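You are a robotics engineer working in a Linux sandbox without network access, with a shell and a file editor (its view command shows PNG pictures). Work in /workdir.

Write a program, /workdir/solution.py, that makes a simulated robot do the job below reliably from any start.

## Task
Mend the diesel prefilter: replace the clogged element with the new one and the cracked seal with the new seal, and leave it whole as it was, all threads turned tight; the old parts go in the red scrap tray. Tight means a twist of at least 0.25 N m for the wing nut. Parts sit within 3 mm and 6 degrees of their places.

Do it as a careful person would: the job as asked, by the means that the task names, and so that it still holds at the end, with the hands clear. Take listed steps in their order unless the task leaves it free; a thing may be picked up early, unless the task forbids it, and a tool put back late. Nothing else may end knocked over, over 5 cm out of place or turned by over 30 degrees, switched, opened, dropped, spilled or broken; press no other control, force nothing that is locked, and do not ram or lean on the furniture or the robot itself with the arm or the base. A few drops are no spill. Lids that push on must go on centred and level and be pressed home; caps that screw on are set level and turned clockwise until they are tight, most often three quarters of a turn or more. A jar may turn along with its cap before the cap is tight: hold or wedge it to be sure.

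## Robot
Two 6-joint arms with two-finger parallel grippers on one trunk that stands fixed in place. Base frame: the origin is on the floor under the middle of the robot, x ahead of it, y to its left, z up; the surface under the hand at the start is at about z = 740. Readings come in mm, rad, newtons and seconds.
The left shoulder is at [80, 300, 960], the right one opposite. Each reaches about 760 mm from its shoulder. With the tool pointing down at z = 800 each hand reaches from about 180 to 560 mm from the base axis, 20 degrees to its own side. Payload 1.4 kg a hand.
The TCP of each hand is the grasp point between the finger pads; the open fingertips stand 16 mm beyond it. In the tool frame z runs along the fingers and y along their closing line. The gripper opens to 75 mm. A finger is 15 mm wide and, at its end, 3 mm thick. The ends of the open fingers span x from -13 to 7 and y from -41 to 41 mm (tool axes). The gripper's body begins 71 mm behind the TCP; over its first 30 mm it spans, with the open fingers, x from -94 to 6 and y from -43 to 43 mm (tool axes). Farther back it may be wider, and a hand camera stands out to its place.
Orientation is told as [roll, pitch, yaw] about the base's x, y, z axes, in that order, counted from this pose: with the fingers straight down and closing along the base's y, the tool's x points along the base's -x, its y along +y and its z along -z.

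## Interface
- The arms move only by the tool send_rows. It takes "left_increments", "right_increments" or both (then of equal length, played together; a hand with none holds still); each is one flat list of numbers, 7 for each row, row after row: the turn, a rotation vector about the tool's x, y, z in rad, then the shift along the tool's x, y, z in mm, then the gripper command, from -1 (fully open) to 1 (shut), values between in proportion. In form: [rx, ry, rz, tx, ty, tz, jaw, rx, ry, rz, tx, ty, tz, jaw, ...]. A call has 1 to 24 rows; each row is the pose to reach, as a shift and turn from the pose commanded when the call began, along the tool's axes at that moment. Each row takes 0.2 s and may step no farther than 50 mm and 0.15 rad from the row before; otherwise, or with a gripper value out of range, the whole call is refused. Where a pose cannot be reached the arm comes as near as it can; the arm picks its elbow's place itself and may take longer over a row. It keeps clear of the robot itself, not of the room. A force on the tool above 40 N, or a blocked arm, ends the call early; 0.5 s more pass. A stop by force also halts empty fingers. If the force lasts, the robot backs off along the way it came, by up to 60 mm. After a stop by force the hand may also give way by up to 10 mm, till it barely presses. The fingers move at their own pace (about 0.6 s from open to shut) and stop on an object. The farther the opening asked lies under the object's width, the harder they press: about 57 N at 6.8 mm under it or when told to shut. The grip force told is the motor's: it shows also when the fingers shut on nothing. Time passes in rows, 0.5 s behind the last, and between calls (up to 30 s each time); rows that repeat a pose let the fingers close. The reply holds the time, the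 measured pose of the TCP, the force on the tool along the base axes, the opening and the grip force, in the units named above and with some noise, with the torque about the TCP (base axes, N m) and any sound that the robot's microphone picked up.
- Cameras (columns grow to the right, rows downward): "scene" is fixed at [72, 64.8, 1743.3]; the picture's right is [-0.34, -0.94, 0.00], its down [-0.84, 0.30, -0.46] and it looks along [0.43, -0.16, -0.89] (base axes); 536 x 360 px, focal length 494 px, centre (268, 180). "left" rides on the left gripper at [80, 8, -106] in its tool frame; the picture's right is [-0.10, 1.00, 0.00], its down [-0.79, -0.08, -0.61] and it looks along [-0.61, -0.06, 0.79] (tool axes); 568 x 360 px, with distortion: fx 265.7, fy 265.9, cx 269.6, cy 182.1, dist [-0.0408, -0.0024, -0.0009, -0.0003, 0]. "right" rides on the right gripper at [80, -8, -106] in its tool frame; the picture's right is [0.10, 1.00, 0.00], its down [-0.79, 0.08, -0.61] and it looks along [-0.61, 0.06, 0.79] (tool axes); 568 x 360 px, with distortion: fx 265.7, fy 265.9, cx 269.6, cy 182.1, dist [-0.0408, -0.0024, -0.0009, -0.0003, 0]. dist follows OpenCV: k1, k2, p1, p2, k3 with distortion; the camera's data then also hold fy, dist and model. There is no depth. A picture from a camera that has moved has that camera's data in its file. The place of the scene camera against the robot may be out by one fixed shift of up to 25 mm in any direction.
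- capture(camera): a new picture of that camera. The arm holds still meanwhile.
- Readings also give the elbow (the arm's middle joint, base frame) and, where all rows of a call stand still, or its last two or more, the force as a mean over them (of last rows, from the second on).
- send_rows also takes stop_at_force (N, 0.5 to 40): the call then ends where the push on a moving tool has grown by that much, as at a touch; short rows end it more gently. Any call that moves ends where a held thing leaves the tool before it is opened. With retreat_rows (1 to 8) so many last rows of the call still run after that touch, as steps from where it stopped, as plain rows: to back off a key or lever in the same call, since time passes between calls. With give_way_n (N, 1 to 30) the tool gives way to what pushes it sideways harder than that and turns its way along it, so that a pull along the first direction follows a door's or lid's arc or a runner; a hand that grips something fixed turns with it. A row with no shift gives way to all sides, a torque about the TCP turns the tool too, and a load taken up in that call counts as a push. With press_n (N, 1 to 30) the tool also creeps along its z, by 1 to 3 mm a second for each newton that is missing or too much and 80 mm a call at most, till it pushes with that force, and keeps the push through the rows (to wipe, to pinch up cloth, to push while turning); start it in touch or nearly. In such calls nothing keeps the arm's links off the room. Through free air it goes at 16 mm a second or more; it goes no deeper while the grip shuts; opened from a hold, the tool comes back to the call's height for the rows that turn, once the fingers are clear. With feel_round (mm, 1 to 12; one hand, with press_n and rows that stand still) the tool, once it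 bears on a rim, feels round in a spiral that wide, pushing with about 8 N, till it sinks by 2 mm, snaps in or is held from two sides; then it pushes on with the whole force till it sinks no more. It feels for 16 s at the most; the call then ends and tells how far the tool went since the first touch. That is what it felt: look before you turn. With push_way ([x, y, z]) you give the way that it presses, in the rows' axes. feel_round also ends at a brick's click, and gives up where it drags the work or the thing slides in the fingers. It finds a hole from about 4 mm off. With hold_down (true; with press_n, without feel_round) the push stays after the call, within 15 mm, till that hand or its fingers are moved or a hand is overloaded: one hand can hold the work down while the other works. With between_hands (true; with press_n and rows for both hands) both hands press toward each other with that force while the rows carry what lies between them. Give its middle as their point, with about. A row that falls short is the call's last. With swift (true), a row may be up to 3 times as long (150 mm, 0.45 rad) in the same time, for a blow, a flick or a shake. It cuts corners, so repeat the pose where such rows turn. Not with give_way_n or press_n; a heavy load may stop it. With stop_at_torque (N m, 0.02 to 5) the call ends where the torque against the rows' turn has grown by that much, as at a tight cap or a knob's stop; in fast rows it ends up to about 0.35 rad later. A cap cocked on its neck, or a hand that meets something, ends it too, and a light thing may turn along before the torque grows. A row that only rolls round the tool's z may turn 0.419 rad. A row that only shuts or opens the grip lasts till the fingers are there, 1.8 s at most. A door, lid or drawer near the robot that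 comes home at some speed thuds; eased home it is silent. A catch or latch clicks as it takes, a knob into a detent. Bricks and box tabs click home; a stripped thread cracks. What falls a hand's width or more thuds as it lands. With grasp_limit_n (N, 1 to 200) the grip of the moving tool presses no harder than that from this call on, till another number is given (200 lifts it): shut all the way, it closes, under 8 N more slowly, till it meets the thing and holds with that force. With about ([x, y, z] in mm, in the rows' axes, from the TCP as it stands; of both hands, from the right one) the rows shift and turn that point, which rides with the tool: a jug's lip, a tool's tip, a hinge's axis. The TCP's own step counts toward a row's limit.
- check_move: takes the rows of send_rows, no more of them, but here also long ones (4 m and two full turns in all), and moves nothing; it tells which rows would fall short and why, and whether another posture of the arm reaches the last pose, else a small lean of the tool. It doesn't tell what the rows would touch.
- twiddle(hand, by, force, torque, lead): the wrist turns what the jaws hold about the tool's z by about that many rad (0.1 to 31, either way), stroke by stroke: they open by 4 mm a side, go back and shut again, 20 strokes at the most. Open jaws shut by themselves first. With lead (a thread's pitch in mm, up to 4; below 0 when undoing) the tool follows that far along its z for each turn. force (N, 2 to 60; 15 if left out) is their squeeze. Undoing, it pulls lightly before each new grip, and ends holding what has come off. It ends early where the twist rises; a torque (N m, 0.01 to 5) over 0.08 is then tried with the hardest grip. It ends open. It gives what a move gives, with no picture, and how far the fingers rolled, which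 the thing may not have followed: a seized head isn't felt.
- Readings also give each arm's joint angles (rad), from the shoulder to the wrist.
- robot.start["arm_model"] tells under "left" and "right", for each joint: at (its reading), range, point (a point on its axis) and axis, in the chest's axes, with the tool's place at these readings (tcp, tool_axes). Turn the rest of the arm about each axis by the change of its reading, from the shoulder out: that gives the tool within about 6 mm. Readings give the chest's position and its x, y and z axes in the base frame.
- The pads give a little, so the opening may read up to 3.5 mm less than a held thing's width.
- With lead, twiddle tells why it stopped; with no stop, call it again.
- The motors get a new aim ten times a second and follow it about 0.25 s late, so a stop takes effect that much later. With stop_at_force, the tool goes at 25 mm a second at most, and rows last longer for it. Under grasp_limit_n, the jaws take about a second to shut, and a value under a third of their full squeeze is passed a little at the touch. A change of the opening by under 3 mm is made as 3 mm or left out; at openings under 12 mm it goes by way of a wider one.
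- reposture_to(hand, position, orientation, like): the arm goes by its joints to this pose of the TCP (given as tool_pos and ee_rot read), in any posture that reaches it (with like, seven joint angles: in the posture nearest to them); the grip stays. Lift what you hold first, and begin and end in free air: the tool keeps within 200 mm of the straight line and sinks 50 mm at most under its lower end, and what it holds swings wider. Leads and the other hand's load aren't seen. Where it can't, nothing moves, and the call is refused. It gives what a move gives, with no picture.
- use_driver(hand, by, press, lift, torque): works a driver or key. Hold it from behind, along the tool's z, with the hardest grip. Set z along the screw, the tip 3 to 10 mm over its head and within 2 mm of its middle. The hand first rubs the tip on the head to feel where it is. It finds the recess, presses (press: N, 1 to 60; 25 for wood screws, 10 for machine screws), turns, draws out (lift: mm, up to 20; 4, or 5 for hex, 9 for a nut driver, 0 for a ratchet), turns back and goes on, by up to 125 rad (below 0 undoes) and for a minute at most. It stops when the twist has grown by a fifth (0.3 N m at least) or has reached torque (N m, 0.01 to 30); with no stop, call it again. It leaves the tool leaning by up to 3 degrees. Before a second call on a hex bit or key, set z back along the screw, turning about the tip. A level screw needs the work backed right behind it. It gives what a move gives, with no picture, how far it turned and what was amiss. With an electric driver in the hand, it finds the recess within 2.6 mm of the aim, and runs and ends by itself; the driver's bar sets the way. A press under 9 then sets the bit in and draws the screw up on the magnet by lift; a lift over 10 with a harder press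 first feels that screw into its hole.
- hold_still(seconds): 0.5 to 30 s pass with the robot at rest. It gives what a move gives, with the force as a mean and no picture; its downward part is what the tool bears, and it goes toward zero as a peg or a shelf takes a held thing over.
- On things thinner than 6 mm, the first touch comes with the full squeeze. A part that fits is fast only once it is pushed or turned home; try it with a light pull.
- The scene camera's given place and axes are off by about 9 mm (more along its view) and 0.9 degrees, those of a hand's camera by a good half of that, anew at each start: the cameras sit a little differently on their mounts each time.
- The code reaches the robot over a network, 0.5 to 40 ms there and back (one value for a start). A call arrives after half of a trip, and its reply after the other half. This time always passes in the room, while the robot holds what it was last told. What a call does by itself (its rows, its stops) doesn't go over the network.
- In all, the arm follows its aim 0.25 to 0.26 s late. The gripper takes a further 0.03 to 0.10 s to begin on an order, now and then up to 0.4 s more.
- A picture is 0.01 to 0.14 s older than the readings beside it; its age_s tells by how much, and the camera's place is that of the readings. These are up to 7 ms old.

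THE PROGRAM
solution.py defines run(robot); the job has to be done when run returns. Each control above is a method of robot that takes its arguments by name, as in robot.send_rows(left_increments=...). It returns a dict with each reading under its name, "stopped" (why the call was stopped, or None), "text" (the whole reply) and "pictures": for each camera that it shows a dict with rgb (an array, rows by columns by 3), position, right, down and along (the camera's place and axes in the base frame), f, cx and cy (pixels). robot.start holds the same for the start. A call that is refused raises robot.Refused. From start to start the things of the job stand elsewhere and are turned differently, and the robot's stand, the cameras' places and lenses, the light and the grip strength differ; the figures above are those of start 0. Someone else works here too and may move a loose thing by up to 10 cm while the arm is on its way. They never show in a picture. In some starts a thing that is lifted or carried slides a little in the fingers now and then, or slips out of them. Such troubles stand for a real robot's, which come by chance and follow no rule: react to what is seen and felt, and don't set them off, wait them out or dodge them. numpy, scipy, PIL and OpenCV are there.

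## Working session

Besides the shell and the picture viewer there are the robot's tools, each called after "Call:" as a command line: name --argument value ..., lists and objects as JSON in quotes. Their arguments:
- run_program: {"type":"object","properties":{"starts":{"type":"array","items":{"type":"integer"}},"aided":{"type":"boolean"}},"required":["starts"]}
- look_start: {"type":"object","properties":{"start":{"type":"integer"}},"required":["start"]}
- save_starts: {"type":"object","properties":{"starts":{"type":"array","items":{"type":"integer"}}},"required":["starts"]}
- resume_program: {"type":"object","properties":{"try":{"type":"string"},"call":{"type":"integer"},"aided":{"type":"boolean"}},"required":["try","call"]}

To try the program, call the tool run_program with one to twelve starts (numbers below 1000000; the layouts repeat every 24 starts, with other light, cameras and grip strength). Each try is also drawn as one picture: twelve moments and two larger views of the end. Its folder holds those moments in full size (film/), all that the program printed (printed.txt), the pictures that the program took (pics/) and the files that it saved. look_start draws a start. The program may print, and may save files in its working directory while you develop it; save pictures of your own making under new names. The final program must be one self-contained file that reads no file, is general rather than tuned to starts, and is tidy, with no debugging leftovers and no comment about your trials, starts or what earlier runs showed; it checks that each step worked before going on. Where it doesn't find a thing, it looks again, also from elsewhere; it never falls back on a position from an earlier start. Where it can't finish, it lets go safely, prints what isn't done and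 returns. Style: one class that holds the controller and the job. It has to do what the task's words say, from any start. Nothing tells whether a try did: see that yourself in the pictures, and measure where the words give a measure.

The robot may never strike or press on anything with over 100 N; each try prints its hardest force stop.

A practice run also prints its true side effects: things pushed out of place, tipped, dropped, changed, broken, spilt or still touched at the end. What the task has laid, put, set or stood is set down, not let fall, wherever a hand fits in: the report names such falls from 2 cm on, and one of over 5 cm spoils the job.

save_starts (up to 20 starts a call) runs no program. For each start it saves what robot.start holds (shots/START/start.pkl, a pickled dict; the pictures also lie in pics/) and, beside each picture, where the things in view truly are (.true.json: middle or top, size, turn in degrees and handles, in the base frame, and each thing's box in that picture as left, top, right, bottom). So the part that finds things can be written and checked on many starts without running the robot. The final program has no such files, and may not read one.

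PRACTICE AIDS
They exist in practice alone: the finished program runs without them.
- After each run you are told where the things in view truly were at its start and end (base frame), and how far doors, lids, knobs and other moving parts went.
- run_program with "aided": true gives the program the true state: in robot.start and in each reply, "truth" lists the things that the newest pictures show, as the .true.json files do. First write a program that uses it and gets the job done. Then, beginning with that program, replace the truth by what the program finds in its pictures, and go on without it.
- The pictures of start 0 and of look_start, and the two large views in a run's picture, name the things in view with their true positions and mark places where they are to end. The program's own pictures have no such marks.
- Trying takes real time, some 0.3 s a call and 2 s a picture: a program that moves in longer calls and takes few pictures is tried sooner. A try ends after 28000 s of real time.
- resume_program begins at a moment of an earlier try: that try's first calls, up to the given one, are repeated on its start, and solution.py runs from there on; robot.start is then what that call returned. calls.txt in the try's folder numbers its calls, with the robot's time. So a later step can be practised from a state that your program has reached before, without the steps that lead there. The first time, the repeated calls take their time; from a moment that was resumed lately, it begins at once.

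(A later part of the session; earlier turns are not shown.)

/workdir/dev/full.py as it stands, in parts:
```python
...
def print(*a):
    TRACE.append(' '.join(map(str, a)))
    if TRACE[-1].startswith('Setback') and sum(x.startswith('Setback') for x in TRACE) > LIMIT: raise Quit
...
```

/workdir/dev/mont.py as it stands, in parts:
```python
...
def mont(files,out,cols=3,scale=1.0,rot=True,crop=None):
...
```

Call:
run_program --starts '[324,325,326,327,328,329,330,331,332,333,334,335]'

```text
start 324: the program ran to its end; ended at 934 s after 524 calls; force stops 0; side effects: none; picture: runs/088_start324/film.png
truly, at the start (base frame, mm): new seal middle [456.0, -384.0, 755.0], turned -124.0 degrees; new element middle [504.0, -156.0, 770.0], turned -99.0 degrees; element collar middle [400.0, -150.0, 872.0], turned -90.0 degrees; filter bowl middle [400.0, -150.0, 842.0], turned -90.0 degrees; wing nut middle [400.0, -150.0, 899.0], turned -90.0 degrees; clogged element middle [400.0, -150.0, 833.0], turned -90.0 degrees; cracked seal middle [400.0, -150.0, 793.0], turned -90.0 degrees; scrap top [400.0, 120.0, 744.0], turned -90.0 degrees; seal rest middle [456.0, -384.0, 746.0], turned -124.0 degrees; red scrap tray middle [400.0, 120.0, 755.0], turned -90.0 degrees; leaflet middle [683.0, -221.0, 873.0], turned -90.0 degrees
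truly, at the end (base frame, mm): new seal middle [400.0, -150.0, 793.0], turned -67.0 degrees; new element middle [400.0, -150.0, 833.0], turned 112.0 degrees; element collar middle [400.0, -150.0, 872.0], turned -91.0 degrees; filter bowl middle [401.0, -150.0, 842.0], turned -91.0 degrees; wing nut middle [400.0, -150.0, 900.0], turned -154.0 degrees; clogged element middle [403.0, 75.0, 774.0], turned 74.0 degrees; cracked seal middle [403.0, 141.0, 747.0], turned -54.0 degrees; scrap top [400.0, 120.0, 744.0], turned -90.0 degrees; seal rest middle [456.0, -383.0, 746.0], turned -123.0 degrees; red scrap tray middle [400.0, 120.0, 755.0], turned -90.0 degrees
Setback: the new seal has slipped out of the fingers
The wing nut is tightened with 0.41 N m.
The filter is mended.

start 325: the program ran to its end; ended at 899 s after 524 calls; force stops 0; side effects: none; picture: runs/088_start325/film.png
truly, at the start (base frame, mm): new seal middle [286.0, -172.0, 755.0], turned -57.0 degrees; new element middle [225.0, -47.0, 770.0], turned -166.0 degrees; filter bowl middle [400.0, 50.0, 842.0], turned -90.0 degrees; wing nut middle [400.0, 50.0, 899.0], turned -90.0 degrees; clogged element middle [400.0, 50.0, 833.0], turned -90.0 degrees; cracked seal middle [400.0, 50.0, 793.0], turned -90.0 degrees; scrap top [400.0, 320.0, 744.0], turned -90.0 degrees; red scrap tray middle [400.0, 320.0, 755.0], turned -90.0 degrees; seal rest middle [286.0, -172.0, 746.0], turned -57.0 degrees; leaflet middle [597.0, 75.0, 873.0], turned -84.0 degrees
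truly, at the end (base frame, mm): new seal middle [400.0, 50.0, 793.0], turned -26.0 degrees; new element middle [400.0, 50.0, 833.0], turned -107.0 degrees; element collar middle [401.0, 50.0, 872.0], turned -110.0 degrees; filter bowl middle [401.0, 50.0, 842.0], turned -94.0 degrees; wing nut middle [400.0, 50.0, 900.0], turned -110.0 degrees; clogged element middle [405.0, 363.0, 774.0], turned -62.0 degrees; cracked seal middle [404.0, 300.0, 747.0], turned -62.0 degrees; scrap top [400.0, 320.0, 744.0], turned -90.0 degrees; red scrap tray middle [400.0, 320.0, 755.0], turned -90.0 degrees; seal rest middle [286.0, -172.0, 746.0], turned -56.0 degrees
Setback: the collar or something near it has moved
Setback: the fingers did not get hold of the collar
The wing nut is tightened with 0.41 N m.
The filter is mended.

start 326: the program ran to its end; ended at 922 s after 533 calls; force stops 0; side effects: none; picture: runs/088_start326/film.png
truly, at the start (base frame, mm): new seal middle [273.0, -70.0, 755.0], turned -122.0 degrees; new element middle [521.0, 61.0, 770.0], turned -180.0 degrees; filter bowl middle [450.0, 50.0, 842.0], turned -90.0 degrees; wing nut middle [450.0, 50.0, 899.0], turned -90.0 degrees; clogged element middle [450.0, 50.0, 833.0], turned -90.0 degrees; cracked seal middle [450.0, 50.0, 793.0], turned -90.0 degrees; scrap top [450.0, 320.0, 744.0], turned -90.0 degrees; red scrap tray middle [450.0, 320.0, 755.0], turned -90.0 degrees; seal rest middle [273.0, -70.0, 746.0], turned -122.0 degrees; leaflet middle [720.0, 34.0, 873.0], turned -109.0 degrees
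truly, at the end (base frame, mm): new seal middle [450.0, 50.0, 793.0], turned 176.0 degrees; new element middle [450.0, 50.0, 833.0], turned -44.0 degrees; element collar middle [449.0, 50.0, 872.0], turned -89.0 degrees; filter bowl middle [450.0, 51.0, 842.0], turned -89.0 degrees; wing nut middle [450.0, 50.0, 900.0], turned 160.0 degrees; clogged element middle [451.0, 367.0, 774.0], turned 167.0 degrees; cracked seal middle [449.0, 274.0, 747.0], turned 168.0 degrees; scrap top [450.0, 320.0, 744.0], turned -90.0 degrees; red scrap tray middle [450.0, 320.0, 755.0], turned -90.0 degrees; seal rest middle [273.0, -70.0, 746.0], turned -122.0 degrees
Setback: the nut or something near it has moved
The wing nut is tightened with 0.43 N m.
The filter is mended.

start 327: the program ran to its end; ended at 887 s after 515 calls; force stops 0; side effects: none; picture: runs/088_start327/film.png
truly, at the start (base frame, mm): new seal middle [350.0, -163.0, 755.0], turned -80.0 degrees; new element middle [306.0, -49.0, 770.0], turned -173.0 degrees; filter bowl middle [400.0, 50.0, 842.0], turned -90.0 degrees; wing nut middle [400.0, 50.0, 899.0], turned -90.0 degrees; clogged element middle [400.0, 50.0, 833.0], turned -90.0 degrees; cracked seal middle [400.0, 50.0, 793.0], turned -90.0 degrees; scrap top [400.0, 320.0, 744.0], turned -90.0 degrees; red scrap tray middle [400.0, 320.0, 755.0], turned -90.0 degrees; seal rest middle [350.0, -163.0, 746.0], turned -80.0 degrees; leaflet middle [673.0, 10.0, 873.0], turned -86.0 degrees
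truly, at the end (base frame, mm): new seal middle [400.0, 50.0, 793.0], turned -51.0 degrees; new element middle [400.0, 50.0, 833.0], turned 167.0 degrees; filter bowl middle [400.0, 49.0, 842.0], turned 132.0 degrees; wing nut middle [400.0, 50.0, 900.0], turned 134.0 degrees; clogged element middle [400.0, 272.0, 774.0], turned -73.0 degrees; cracked seal middle [397.0, 343.0, 747.0], turned 137.0 degrees; scrap top [400.0, 320.0, 744.0], turned -90.0 degrees; red scrap tray middle [400.0, 320.0, 755.0], turned -90.0 degrees; seal rest middle [350.0, -163.0, 746.0], turned -81.0 degrees
The wing nut is tightened with 0.46 N m.
The filter is mended.

start 328: the program ran to its end; ended at 853 s after 501 calls; force stops 0; side effects: none; picture: runs/088_start328/film.png
truly, at the start (base frame, mm): new seal middle [362.0, -267.0, 755.0], turned -73.0 degrees; new element middle [391.0, -376.0, 770.0], turned 51.0 degrees; element collar middle [400.0, -100.0, 872.0], turned -90.0 degrees; filter bowl middle [400.0, -100.0, 842.0], turned -90.0 degrees; wing nut middle [400.0, -100.0, 899.0], turned -90.0 degrees; clogged element middle [400.0, -100.0, 833.0], turned -90.0 degrees; cracked seal middle [400.0, -100.0, 793.0], turned -90.0 degrees; scrap top [400.0, 170.0, 744.0], turned -90.0 degrees; seal rest middle [362.0, -267.0, 746.0], turned -73.0 degrees; red scrap tray middle [400.0, 170.0, 755.0], turned -90.0 degrees; leaflet middle [626.0, 26.0, 873.0], turned -86.0 degrees
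truly, at the end (base frame, mm): new seal middle [400.0, -100.0, 793.0], turned -68.0 degrees; new element middle [400.0, -100.0, 833.0], turned -38.0 degrees; element collar middle [400.0, -100.0, 872.0], turned -95.0 degrees; filter bowl middle [400.0, -100.0, 842.0], turned 117.0 degrees; wing nut middle [400.0, -100.0, 900.0], turned -154.0 degrees; clogged element middle [403.0, 123.0, 774.0], turned -61.0 degrees; cracked seal middle [397.0, 194.0, 747.0], turned -72.0 degrees; scrap top [400.0, 170.0, 744.0], turned -90.0 degrees; seal rest middle [364.0, -266.0, 746.0], turned -72.0 degrees; red scrap tray middle [400.0, 170.0, 755.0], turned -90.0 degrees
Setback: the new element or something near it has moved
Setback: the new element or something near it has moved
The wing nut is tightened with 0.42 N m.
The filter is mended.

start 329: the program ran to its end; ended at 1113 s after 668 calls; force stops 0; side effects: none; picture: runs/088_start329/film.png
truly, at the start (base frame, mm): new seal middle [458.0, -102.0, 755.0], turned -60.0 degrees; new element middle [476.0, -238.0, 770.0], turned 29.0 degrees; element collar middle [450.0, 50.0, 872.0], turned -90.0 degrees; filter bowl middle [450.0, 50.0, 842.0], turned -90.0 degrees; wing nut middle [450.0, 50.0, 899.0], turned -90.0 degrees; clogged element middle [450.0, 50.0, 833.0], turned -90.0 degrees; cracked seal middle [450.0, 50.0, 793.0], turned -90.0 degrees; scrap top [450.0, 320.0, 744.0], turned -90.0 degrees; red scrap tray middle [450.0, 320.0, 755.0], turned -90.0 degrees; seal rest middle [458.0, -102.0, 746.0], turned -60.0 degrees; leaflet middle [672.0, 172.0, 873.0], turned -94.0 degrees
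truly, at the end (base frame, mm): new seal middle [450.0, 50.0, 793.0], turned -39.0 degrees; new element middle [450.0, 51.0, 833.0], turned 29.0 degrees; filter bowl middle [450.0, 50.0, 842.0], turned 123.0 degrees; wing nut middle [450.0, 50.0, 900.0], turned -178.0 degrees; clogged element middle [450.0, 365.0, 774.0], turned 168.0 degrees; cracked seal middle [454.0, 295.0, 747.0], turned 84.0 degrees; scrap top [450.0, 320.0, 744.0], turned -90.0 degrees; red scrap tray middle [450.0, 320.0, 755.0], turned -90.0 degrees; seal rest middle [453.0, -104.0, 746.0], turned -57.0 degrees
Setback: the fingers did not get hold of the old seal
Setback: the fingers did not get hold of the old seal
Setback: the fingers did not get hold of the old seal
Setback: the fingers did not get hold of the new seal
The wing nut is tightened with 0.41 N m.
The filter is mended.

start 330: the program ran to its end; ended at 869 s after 505 calls; force stops 0; side effects: none; picture: runs/088_start330/film.png
truly, at the start (base frame, mm): new seal middle [325.0, -272.0, 755.0], turned -82.0 degrees; new element middle [485.0, -180.0, 770.0], turned -84.0 degrees; element collar middle [400.0, -100.0, 872.0], turned -90.0 degrees; filter bowl middle [400.0, -100.0, 842.0], turned -90.0 degrees; wing nut middle [400.0, -100.0, 899.0], turned -90.0 degrees; clogged element middle [400.0, -100.0, 833.0], turned -90.0 degrees; cracked seal middle [400.0, -100.0, 793.0], turned -90.0 degrees; scrap top [400.0, 170.0, 744.0], turned -90.0 degrees; seal rest middle [325.0, -272.0, 746.0], turned -82.0 degrees; red scrap tray middle [400.0, 170.0, 755.0], turned -90.0 degrees; leaflet middle [688.0, 8.0, 873.0], turned -93.0 degrees
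truly, at the end (base frame, mm): new seal middle [400.0, -100.0, 793.0], turned 117.0 degrees; new element middle [400.0, -99.0, 833.0], turned -84.0 degrees; element collar middle [400.0, -99.0, 872.0], turned -75.0 degrees; filter bowl middle [400.0, -100.0, 842.0], turned -91.0 degrees; wing nut middle [400.0, -100.0, 900.0], turned -153.0 degrees; clogged element middle [398.0, 125.0, 774.0], turned -76.0 degrees; cracked seal middle [402.0, 194.0, 747.0], turned -61.0 degrees; scrap top [400.0, 170.0, 744.0], turned -90.0 degrees; seal rest middle [323.0, -272.0, 746.0], turned -83.0 degrees; red scrap tray middle [400.0, 170.0, 755.0], turned -90.0 degrees
The wing nut is tightened with 0.41 N m.
The filter is mended.

start 331: the program ran to its end; ended at 874 s after 508 calls; force stops 0; side effects: none; picture: runs/088_start331/film.png
truly, at the start (base frame, mm): new seal middle [260.0, -319.0, 755.0], turned -128.0 degrees; new element middle [434.0, -241.0, 770.0], turned -156.0 degrees; filter bowl middle [350.0, -100.0, 842.0], turned -90.0 degrees; wing nut middle [350.0, -100.0, 899.0], turned -90.0 degrees; clogged element middle [350.0, -100.0, 833.0], turned -90.0 degrees; cracked seal middle [350.0, -100.0, 793.0], turned -90.0 degrees; scrap top [350.0, 170.0, 744.0], turned -90.0 degrees; red scrap tray middle [350.0, 170.0, 755.0], turned -90.0 degrees; seal rest middle [260.0, -319.0, 746.0], turned -128.0 degrees; leaflet middle [625.0, -68.0, 873.0], turned -76.0 degrees
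truly, at the end (base frame, mm): new seal middle [350.0, -100.0, 793.0], turned -158.0 degrees; new element middle [350.0, -99.0, 833.0], turned 68.0 degrees; element collar middle [350.0, -100.0, 872.0], turned -89.0 degrees; filter bowl middle [350.0, -101.0, 842.0], turned -86.0 degrees; wing nut middle [350.0, -100.0, 900.0], turned 29.0 degrees; clogged element middle [346.0, 118.0, 774.0], turned -58.0 degrees; cracked seal middle [347.0, 192.0, 747.0], turned -91.0 degrees; scrap top [350.0, 170.0, 744.0], turned -90.0 degrees; seal rest middle [260.0, -319.0, 746.0], turned -129.0 degrees; red scrap tray middle [350.0, 170.0, 755.0], turned -90.0 degrees
The wing nut is tightened with 0.41 N m.
The filter is mended.

start 332: the program ran to its end; ended at 999 s after 577 calls; force stops 0; side effects: none; picture: runs/088_start332/film.png
truly, at the start (base frame, mm): new seal middle [401.0, -141.0, 755.0], turned -78.0 degrees; new element middle [482.0, -78.0, 770.0], turned 61.0 degrees; filter bowl middle [400.0, 50.0, 842.0], turned -90.0 degrees; wing nut middle [400.0, 50.0, 899.0], turned -90.0 degrees; clogged element middle [400.0, 50.0, 833.0], turned -90.0 degrees; cracked seal middle [400.0, 50.0, 793.0], turned -90.0 degrees; scrap top [400.0, 320.0, 744.0], turned -90.0 degrees; red scrap tray middle [400.0, 320.0, 755.0], turned -90.0 degrees; seal rest middle [401.0, -141.0, 746.0], turned -78.0 degrees; leaflet middle [677.0, 72.0, 873.0], turned -94.0 degrees
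truly, at the end (base frame, mm): new seal middle [400.0, 51.0, 793.0], turned 46.0 degrees; new element middle [400.0, 50.0, 833.0], turned -60.0 degrees; filter bowl middle [401.0, 50.0, 842.0], turned -95.0 degrees; wing nut middle [400.0, 50.0, 900.0], turned 72.0 degrees; clogged element middle [399.0, 368.0, 774.0], turned -61.0 degrees; cracked seal middle [399.0, 297.0, 747.0], turned -63.0 degrees; scrap top [400.0, 320.0, 744.0], turned -90.0 degrees; red scrap tray middle [400.0, 320.0, 755.0], turned -90.0 degrees; seal rest middle [400.0, -141.0, 746.0], turned -78.0 degrees
Setback: the nut or something near it has moved
Setback: no hand can get at the nut
The wing nut is tightened with 0.41 N m.
The filter is mended.

start 333: the program ran to its end; ended at 902 s after 517 calls; force stops 0; side effects: none; picture: runs/088_start333/film.png
truly, at the start (base frame, mm): new seal middle [323.0, -180.0, 755.0], turned -51.0 degrees; new element middle [521.0, -103.0, 770.0], turned -171.0 degrees; element collar middle [450.0, -50.0, 872.0], turned -90.0 degrees; filter bowl middle [450.0, -50.0, 842.0], turned -90.0 degrees; wing nut middle [450.0, -50.0, 899.0], turned -90.0 degrees; clogged element middle [450.0, -50.0, 833.0], turned -90.0 degrees; cracked seal middle [450.0, -50.0, 793.0], turned -90.0 degrees; scrap top [450.0, 220.0, 744.0], turned -90.0 degrees; red scrap tray middle [450.0, 220.0, 755.0], turned -90.0 degrees; seal rest middle [323.0, -180.0, 746.0], turned -51.0 degrees; leaflet middle [673.0, -9.0, 873.0], turned -87.0 degrees
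truly, at the end (base frame, mm): new seal middle [450.0, -50.0, 793.0], turned -69.0 degrees; new element middle [451.0, -50.0, 833.0], turned 72.0 degrees; element collar middle [449.0, -50.0, 872.0], turned -93.0 degrees; filter bowl middle [451.0, -50.0, 842.0], turned -93.0 degrees; wing nut middle [450.0, -50.0, 900.0], turned -155.0 degrees; clogged element middle [454.0, 266.0, 774.0], turned -3.0 degrees; cracked seal middle [475.0, 198.0, 747.0], turned -56.0 degrees; scrap top [450.0, 220.0, 744.0], turned -90.0 degrees; seal rest middle [324.0, -180.0, 746.0], turned -51.0 degrees; red scrap tray middle [450.0, 220.0, 755.0], turned -90.0 degrees
The wing nut is tightened with 0.43 N m.
The filter is mended.

start 334: the program ran to its end; ended at 897 s after 513 calls; force stops 0; side effects: none; picture: runs/088_start334/film.png
truly, at the start (base frame, mm): new seal middle [299.0, -80.0, 755.0], turned -85.0 degrees; new element middle [386.0, -62.0, 770.0], turned 20.0 degrees; filter bowl middle [400.0, 50.0, 842.0], turned -90.0 degrees; wing nut middle [400.0, 50.0, 899.0], turned -90.0 degrees; clogged element middle [400.0, 50.0, 833.0], turned -90.0 degrees; cracked seal middle [400.0, 50.0, 793.0], turned -90.0 degrees; scrap top [400.0, 320.0, 744.0], turned -90.0 degrees; red scrap tray middle [400.0, 320.0, 755.0], turned -90.0 degrees; seal rest middle [299.0, -80.0, 746.0], turned -85.0 degrees; leaflet middle [670.0, -60.0, 873.0], turned -81.0 degrees
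truly, at the end (base frame, mm): new seal middle [400.0, 50.0, 793.0], turned 149.0 degrees; new element middle [400.0, 50.0, 833.0], turned -115.0 degrees; element collar middle [400.0, 50.0, 872.0], turned 132.0 degrees; filter bowl middle [400.0, 50.0, 842.0], turned 159.0 degrees; wing nut middle [400.0, 50.0, 900.0], turned -7.0 degrees; clogged element middle [400.0, 368.0, 774.0], turned 162.0 degrees; cracked seal middle [402.0, 301.0, 747.0], turned -68.0 degrees; scrap top [400.0, 320.0, 744.0], turned -90.0 degrees; red scrap tray middle [400.0, 320.0, 755.0], turned -90.0 degrees; seal rest middle [299.0, -80.0, 746.0], turned -85.0 degrees
Setback: the bowl or something near it has moved
The wing nut is tightened with 0.40 N m.
The filter is mended.

start 335: the program ran to its end; ended at 923 s after 522 calls; force stops 0; side effects: none; picture: runs/088_start335/film.png
truly, at the start (base frame, mm): new seal middle [434.0, -236.0, 755.0], turned -71.0 degrees; new element middle [529.0, -236.0, 770.0], turned 93.0 degrees; filter bowl middle [400.0, -50.0, 842.0], turned -90.0 degrees; wing nut middle [400.0, -50.0, 899.0], turned -90.0 degrees; clogged element middle [400.0, -50.0, 833.0], turned -90.0 degrees; cracked seal middle [400.0, -50.0, 793.0], turned -90.0 degrees; scrap top [400.0, 220.0, 744.0], turned -90.0 degrees; seal rest middle [434.0, -236.0, 746.0], turned -71.0 degrees; red scrap tray middle [400.0, 220.0, 755.0], turned -90.0 degrees; leaflet middle [697.0, -74.0, 873.0], turned -100.0 degrees
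truly, at the end (base frame, mm): new seal middle [400.0, -50.0, 793.0], turned -53.0 degrees; new element middle [401.0, -50.0, 833.0], turned 134.0 degrees; element collar middle [400.0, -50.0, 872.0], turned 133.0 degrees; filter bowl middle [400.0, -50.0, 842.0], turned 42.0 degrees; wing nut middle [400.0, -50.0, 900.0], turned 70.0 degrees; clogged element middle [397.0, 263.0, 774.0], turned 162.0 degrees; cracked seal middle [407.0, 194.0, 747.0], turned 106.0 degrees; scrap top [400.0, 220.0, 744.0], turned -90.0 degrees; seal rest middle [437.0, -233.0, 746.0], turned -69.0 degrees; red scrap tray middle [400.0, 220.0, 755.0], turned -90.0 degrees
The wing nut is tightened with 0.41 N m.
The filter is mended.
```

View /workdir/runs/088_start329/film.png

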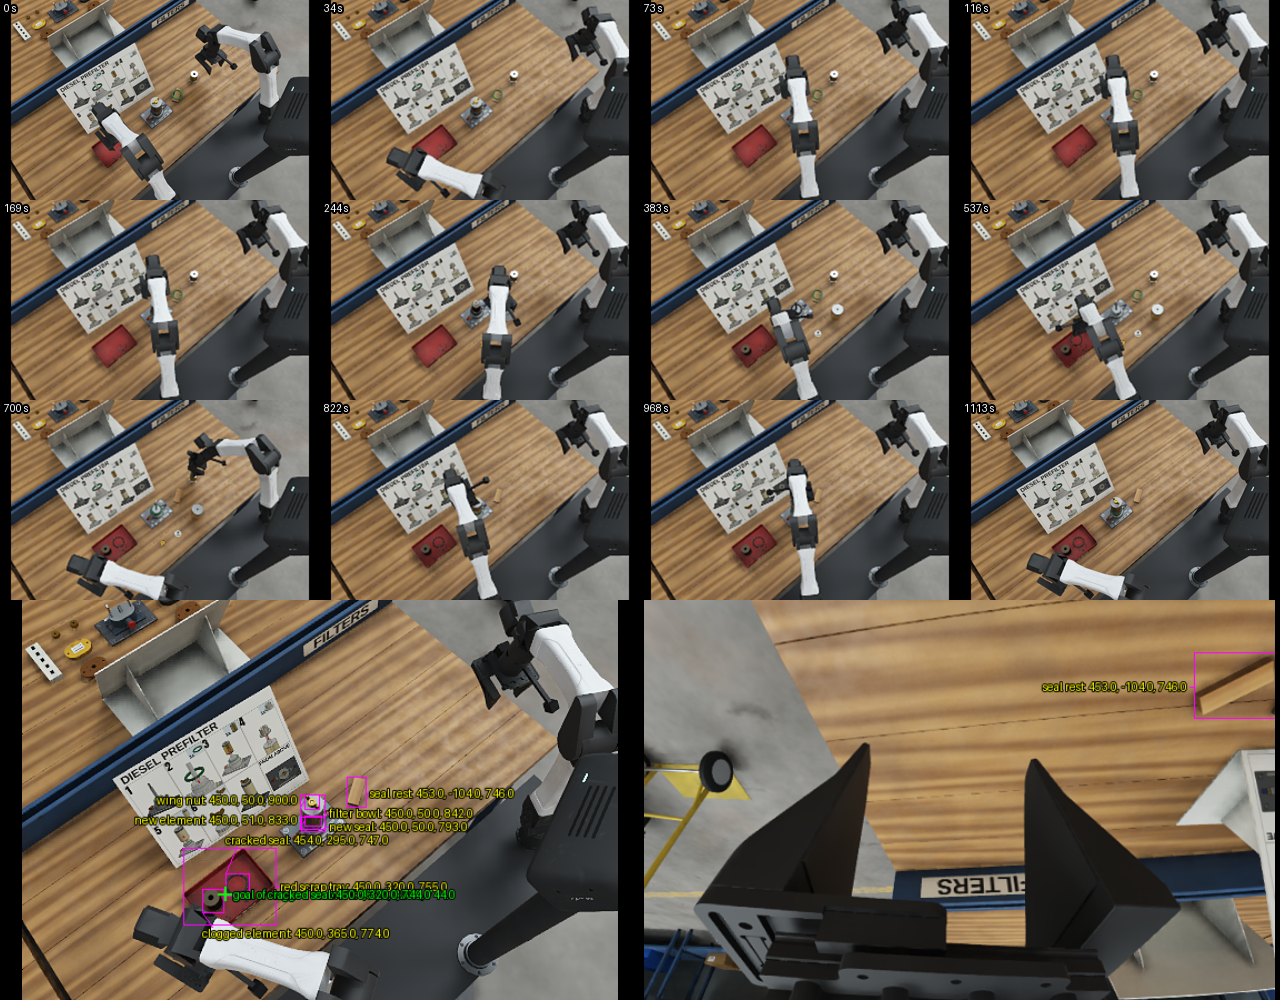

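```bash
cd /workdir; ls runs/088_start329 runs/088_start329/film; ls runs/088_start329/pics | wc -l
```

```text
runs/088_start329:
calls.txt
film
film.png
pics
printed.txt
solution.py

runs/088_start329/film:
00_0s.png
01_34s.png
02_73s.png
03_116s.png
04_169s.png
05_244s.png
06_383s.png
07_537s.png
08_700s.png
09_822s.png
10_968s.png
11_1113s.png
200
```

```bash
cd /workdir; for r in 088_start327 088_start329 088_start332 087_start314; do echo == $r; ls runs/$r/pics | grep png | tail -8 | tr '\n' ' '; echo; ls runs/$r/film | tr '\n' ' '; echo; grep -c capture runs/$r/calls.txt; done; tail -5 runs/088_start327/calls.txt | cut -c1-200; sed -n 1,30p dev/mont.py
```

```text
== 088_start327
499_left.png 518_left.png 533_left.png 555_left.png 558_left.png 561_left.png 564_left.png 567_left.png 
00_0s.png 01_34s.png 02_61s.png 03_101s.png 04_155s.png 05_216s.png 06_275s.png 07_384s.png 08_529s.png 09_697s.png 10_775s.png 11_887s.png 
80
== 088_start329
659_left.png 678_left.png 693_left.png 712_left.png 715_left.png 718_left.png 721_left.png 724_left.png 
00_0s.png 01_34s.png 02_73s.png 03_116s.png 04_169s.png 05_244s.png 06_383s.png 07_537s.png 08_700s.png 09_822s.png 10_968s.png 11_1113s.png 
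97
== 088_start332
562_left.png 587_left.png 600_left.png 620_left.png 623_left.png 626_left.png 629_left.png 632_left.png 
00_0s.png 01_34s.png 02_74s.png 03_114s.png 04_167s.png 05_237s.png 06_332s.png 07_461s.png 08_635s.png 09_742s.png 10_872s.png 11_999s.png 
93
== 087_start314
563_left.png 585_left.png 598_left.png 617_left.png 620_left.png 623_left.png 626_left.png 630_left.png 
00_0s.png 01_40s.png 02_78s.png 03_122s.png 04_176s.png 05_250s.png 06_313s.png 07_431s.png 08_600s.png 09_745s.png 10_876s.png 11_976s.png 
88
511 882.3 s capture
512 883.6 s send_rows
513 884.4 s send_rows
514 884.4 s capture
515 886.9 s send_rows
import sys
from PIL import Image, ImageDraw
def mont(files,out,cols=3,scale=1.0,rot=True,crop=None):
    ims=[]
    for f in files:
        im=Image.open(f).convert('RGB') if isinstance(f,str) else Image.fromarray(f)
        if crop: im=im.crop(crop)
        if rot and not (isinstance(f,str) and 'scene' in f): im=im.rotate(180)
        im=im.resize((int(im.width*scale),int(im.height*scale)),Image.BICUBIC)
        if isinstance(f,str):
            d=ImageDraw.Draw(im); t='/'.join(f.split('/')[-3:]); d.rectangle((0,0,6*len(t)+4,12),fill='black'); d.text((2,0),t,fill='yellow')
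        ims.append(im)
    w=max(i.width for i in ims);h=max(i.height for i in ims)
    cols=min(cols,len(ims))
    W=Image.new('RGB',(w*cols,h*((len(ims)+cols-1)//cols)))
    for i,im in enumerate(ims): W.paste(im,((i%cols)*w,(i//cols)*h))
    W.save(out)
if __name__=='__main__':
    import argparse
    a=argparse.ArgumentParser(); a.add_argument('f',nargs='+'); a.add_argument('-c',type=int,default=3); a.add_argument('-s',type=float,default=1); a.add_argument('-o',default='/tmp/m.png'); a.add_argument('-r',action='store_true'); a.add_argument('--crop')
    a=a.parse_args(); mont(a.f,a.o,a.c,a.s,a.r,tuple(map(int,a.crop.split(','))) if a.crop else None)
```

```bash
cd /workdir && grep -n "collar" solution.py | head -50; grep -n -i -E "open\(|pickle|np\.load|imread|imwrite|truth|TODO|debug" solution.py
```

```text
283:         "collar": 123, "bowl": 56, "nut": 148}
350:def collar_edges(eye):
430:    "collar": Shape(
431:        collar_edges,
540:    "collar": (across(13, (-1, 0, 11), TILTS, 45, 22.8, 20)
553:    "collar": ([(STUD_TOP, 0)], SEATS["collar"]),
2170:            ("take off the collar", self.transfer, "collar", "bench"),
2175:            ("put the collar back", self.transfer, "collar", "stud"),
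```

```bash
cd /workdir && python3 dev/mont.py -c 2 -r runs/088_start327/pics/567_left.png runs/088_start329/pics/724_left.png runs/088_start332/pics/632_left.png runs/087_start314/pics/630_left.png; sed -n 2150,2187p solution.py; for r in 088_start327 088_start329 088_start332 087_start314; do ls runs/$r/pics | grep png | tail -26 | tr '\n' ' '; echo; done
```

```text
                arm.load = None
            self.jaws(arm, OPEN)
            rise = max(BENCH + STUD_TOP + 50 - tool[2, 3], 0)
            self.glide(arm, self.within_reach(arm, shifted(rise * Z) @ tool), 12)

    def persist(self, action, *arguments):
        """Do a step, anew after each setback. Returns whether it got done."""
        for self.setbacks in range(8):
            try:
                action(*arguments)
                return True
            except (Setback, self.robot.Refused, np.linalg.LinAlgError) as trouble:
                print(f"Setback: {trouble}")
        return False

    def mend(self):
        steps = [
            ("find the filter and the new parts", self.survey),
            ("take off the wing nut", self.take_off_nut),
            ("take off the bowl", self.transfer, "bowl", "bench"),
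            ("take off the collar", self.transfer, "collar", "bench"),
            ("put the clogged element in the tray", self.transfer, "old element", "tray"),
            ("put the cracked seal in the tray", self.scrap_old_seal),
            ("fit the new seal", self.fit_new_seal),
            ("fit the new element", self.transfer, "new element", "stud"),
            ("put the collar back", self.transfer, "collar", "stud"),
            ("put the bowl back", self.transfer, "bowl", "stud"),
            ("screw the wing nut tight", self.screw_on),
            ("make sure that the old parts are still in the tray", self.check_scrap)]
        while steps and self.persist(*steps[0][1:]):
            del steps[0]
        if not self.persist(self.clear_away):
            self.persist(self.bail_out)
        print("Not done: " + "; ".join(what for what, *_ in steps) if steps else "The filter is mended.")


def run(robot):
    PrefilterMender(robot).mend()
381_left.png 384_left.png 387_left.png 396_left.png 407_left.png 411_left.png 414_left.png 423_left.png 426_left.png 429_left.png 437_left.png 447_left.png 450_left.png 453_left.png 462_left.png 469_left.png 476_left.png 479_left.png 499_left.png 518_left.png 533_left.png 555_left.png 558_left.png 561_left.png 564_left.png 567_left.png 
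498_left.png 506_left.png 517_left.png 520_left.png 523_left.png 531_left.png 534_left.png 542_left.png 553_left.png 556_left.png 559_left.png 568_left.png 574_left.png 581_left.png 584_left.png 595_left.png 631_left.png 634_left.png 659_left.png 678_left.png 693_left.png 712_left.png 715_left.png 718_left.png 721_left.png 724_left.png 
460_left.png 469_left.png 472_left.png 475_left.png 478_left.png 481_left.png 485_left.png 488_left.png 495_left.png 498_left.png 501_left.png 510_left.png 514_left.png 518_right.png 527_right.png 532_right.png 539_right.png 544_left.png 562_left.png 587_left.png 600_left.png 620_left.png 623_left.png 626_left.png 629_left.png 632_left.png 
418_left.png 421_left.png 424_left.png 428_right.png 433_left.png 442_left.png 445_left.png 452_left.png 462_left.png 465_left.png 468_left.png 476_left.png 484_left.png 492_left.png 495_left.png 506_left.png 541_left.png 544_left.png 563_left.png 585_left.png 598_left.png 617_left.png 620_left.png 623_left.png 626_left.png 630_left.png 
```

View /tmp/m.png

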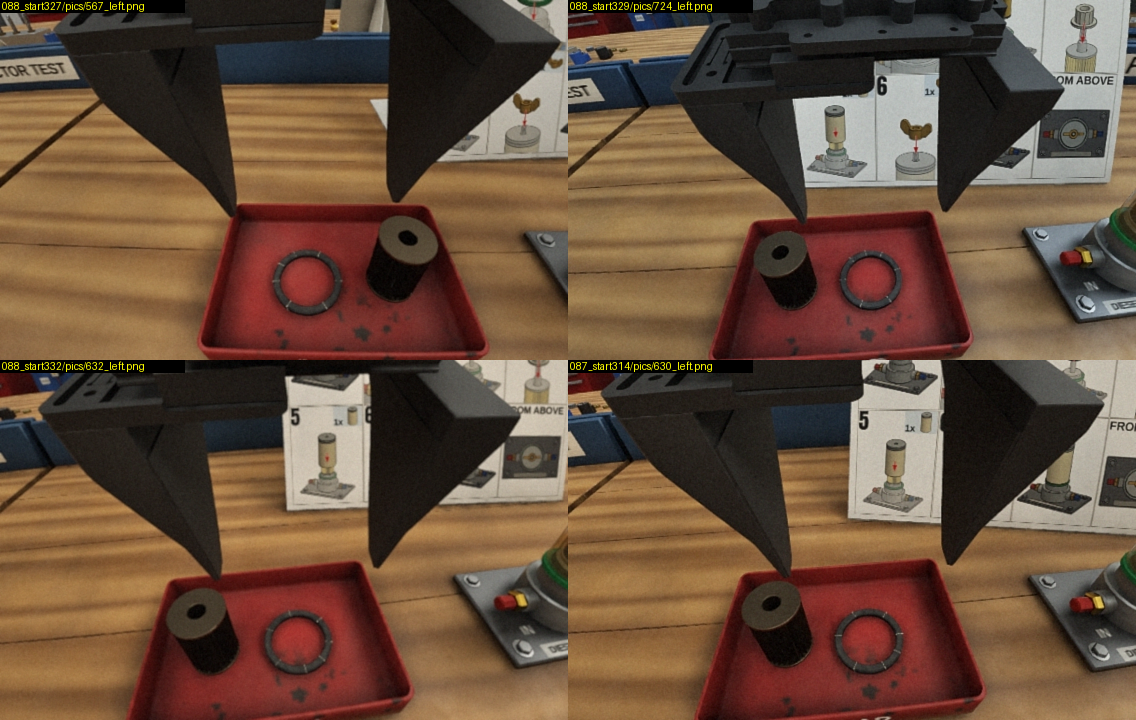

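```bash
cd /workdir && python3 - <<'E'
import sys,glob,os
sys.path.insert(0,'dev')
from mont import mont
files=[]
for r,lo,hi in (('088_start327',396,429),('088_start329',506,542),('088_start332',440,478),('087_start314',433,468)):
    f=[p for p in sorted(glob.glob(f'runs/{r}/pics/*.png')) if lo<=int(os.path.basename(p)[:3])<=hi and 'scene' not in p]
    print(r,[os.path.basename(p) for p in f])
for r in ('088_start327','088_start329','088_start332','087_start314'):
    print(r,' '.join(os.path.basename(p)[:5] for p in sorted(glob.glob(f'runs/{r}/pics/*.png'))[-42:]))
mont([f'runs/088_start327/pics/{n}_left.png' for n in (381,387,396,407)]+[f'runs/088_start329/pics/{n}_left.png' for n in (498,506,517,523)]+[f'runs/088_start332/pics/{n}' for n in [os.path.basename(p) for p in sorted(glob.glob('runs/088_start332/pics/*.png'))[-34:-26:2]]]+[f'runs/087_start314/pics/{n}_left.png' for n in (418,424,442,452)],'/tmp/m.png',4,0.62,True)
E
```

```text
088_start327 ['396_left.png', '407_left.png', '411_left.png', '414_left.png', '423_left.png', '426_left.png', '429_left.png']
088_start329 ['506_left.png', '517_left.png', '520_left.png', '523_left.png', '531_left.png', '534_left.png', '542_left.png']
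088_start332 ['441_left.png', '444_left.png', '452_left.png', '455_left.png', '460_left.png', '469_left.png', '472_left.png', '475_left.png', '478_left.png']
087_start314 ['433_left.png', '442_left.png', '445_left.png', '452_left.png', '462_left.png', '465_left.png', '468_left.png']
088_start327 259_l 273_l 276_l 285_l 288_l 292_l 295_l 305_l 308_l 311_l 323_l 338_l 354_l 357_l 360_l 371_l 381_l 384_l 387_l 396_l 407_l 411_l 414_l 423_l 426_l 429_l 437_l 447_l 450_l 453_l 462_l 469_l 476_l 479_l 499_l 518_l 533_l 555_l 558_l 561_l 564_l 567_l
088_start329 374_l 377_l 380_l 384_l 396_l 401_r 410_r 414_r 428_r 445_l 462_l 465_l 471_r 479_r 490_r 493_r 498_l 506_l 517_l 520_l 523_l 531_l 534_l 542_l 553_l 556_l 559_l 568_l 574_l 581_l 584_l 595_l 631_l 634_l 659_l 678_l 693_l 712_l 715_l 718_l 721_l 724_l
088_start332 334_l 345_l 360_l 374_l 377_l 381_r 393_r 407_r 412_l 415_l 423_l 438_l 441_l 444_l 452_l 455_l 460_l 469_l 472_l 475_l 478_l 481_l 485_l 488_l 495_l 498_l 501_l 510_l 514_l 518_r 527_r 532_r 539_r 544_l 562_l 587_l 600_l 620_l 623_l 626_l 629_l 632_l
087_start314 295_l 305_l 308_l 317_l 320_l 328_l 343_l 360_l 363_l 367_l 376_l 387_l 390_l 393_l 400_l 415_l 418_l 421_l 424_l 428_r 433_l 442_l 445_l 452_l 462_l 465_l 468_l 476_l 484_l 492_l 495_l 506_l 541_l 544_l 563_l 585_l 598_l 617_l 620_l 623_l 626_l 630_l
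```

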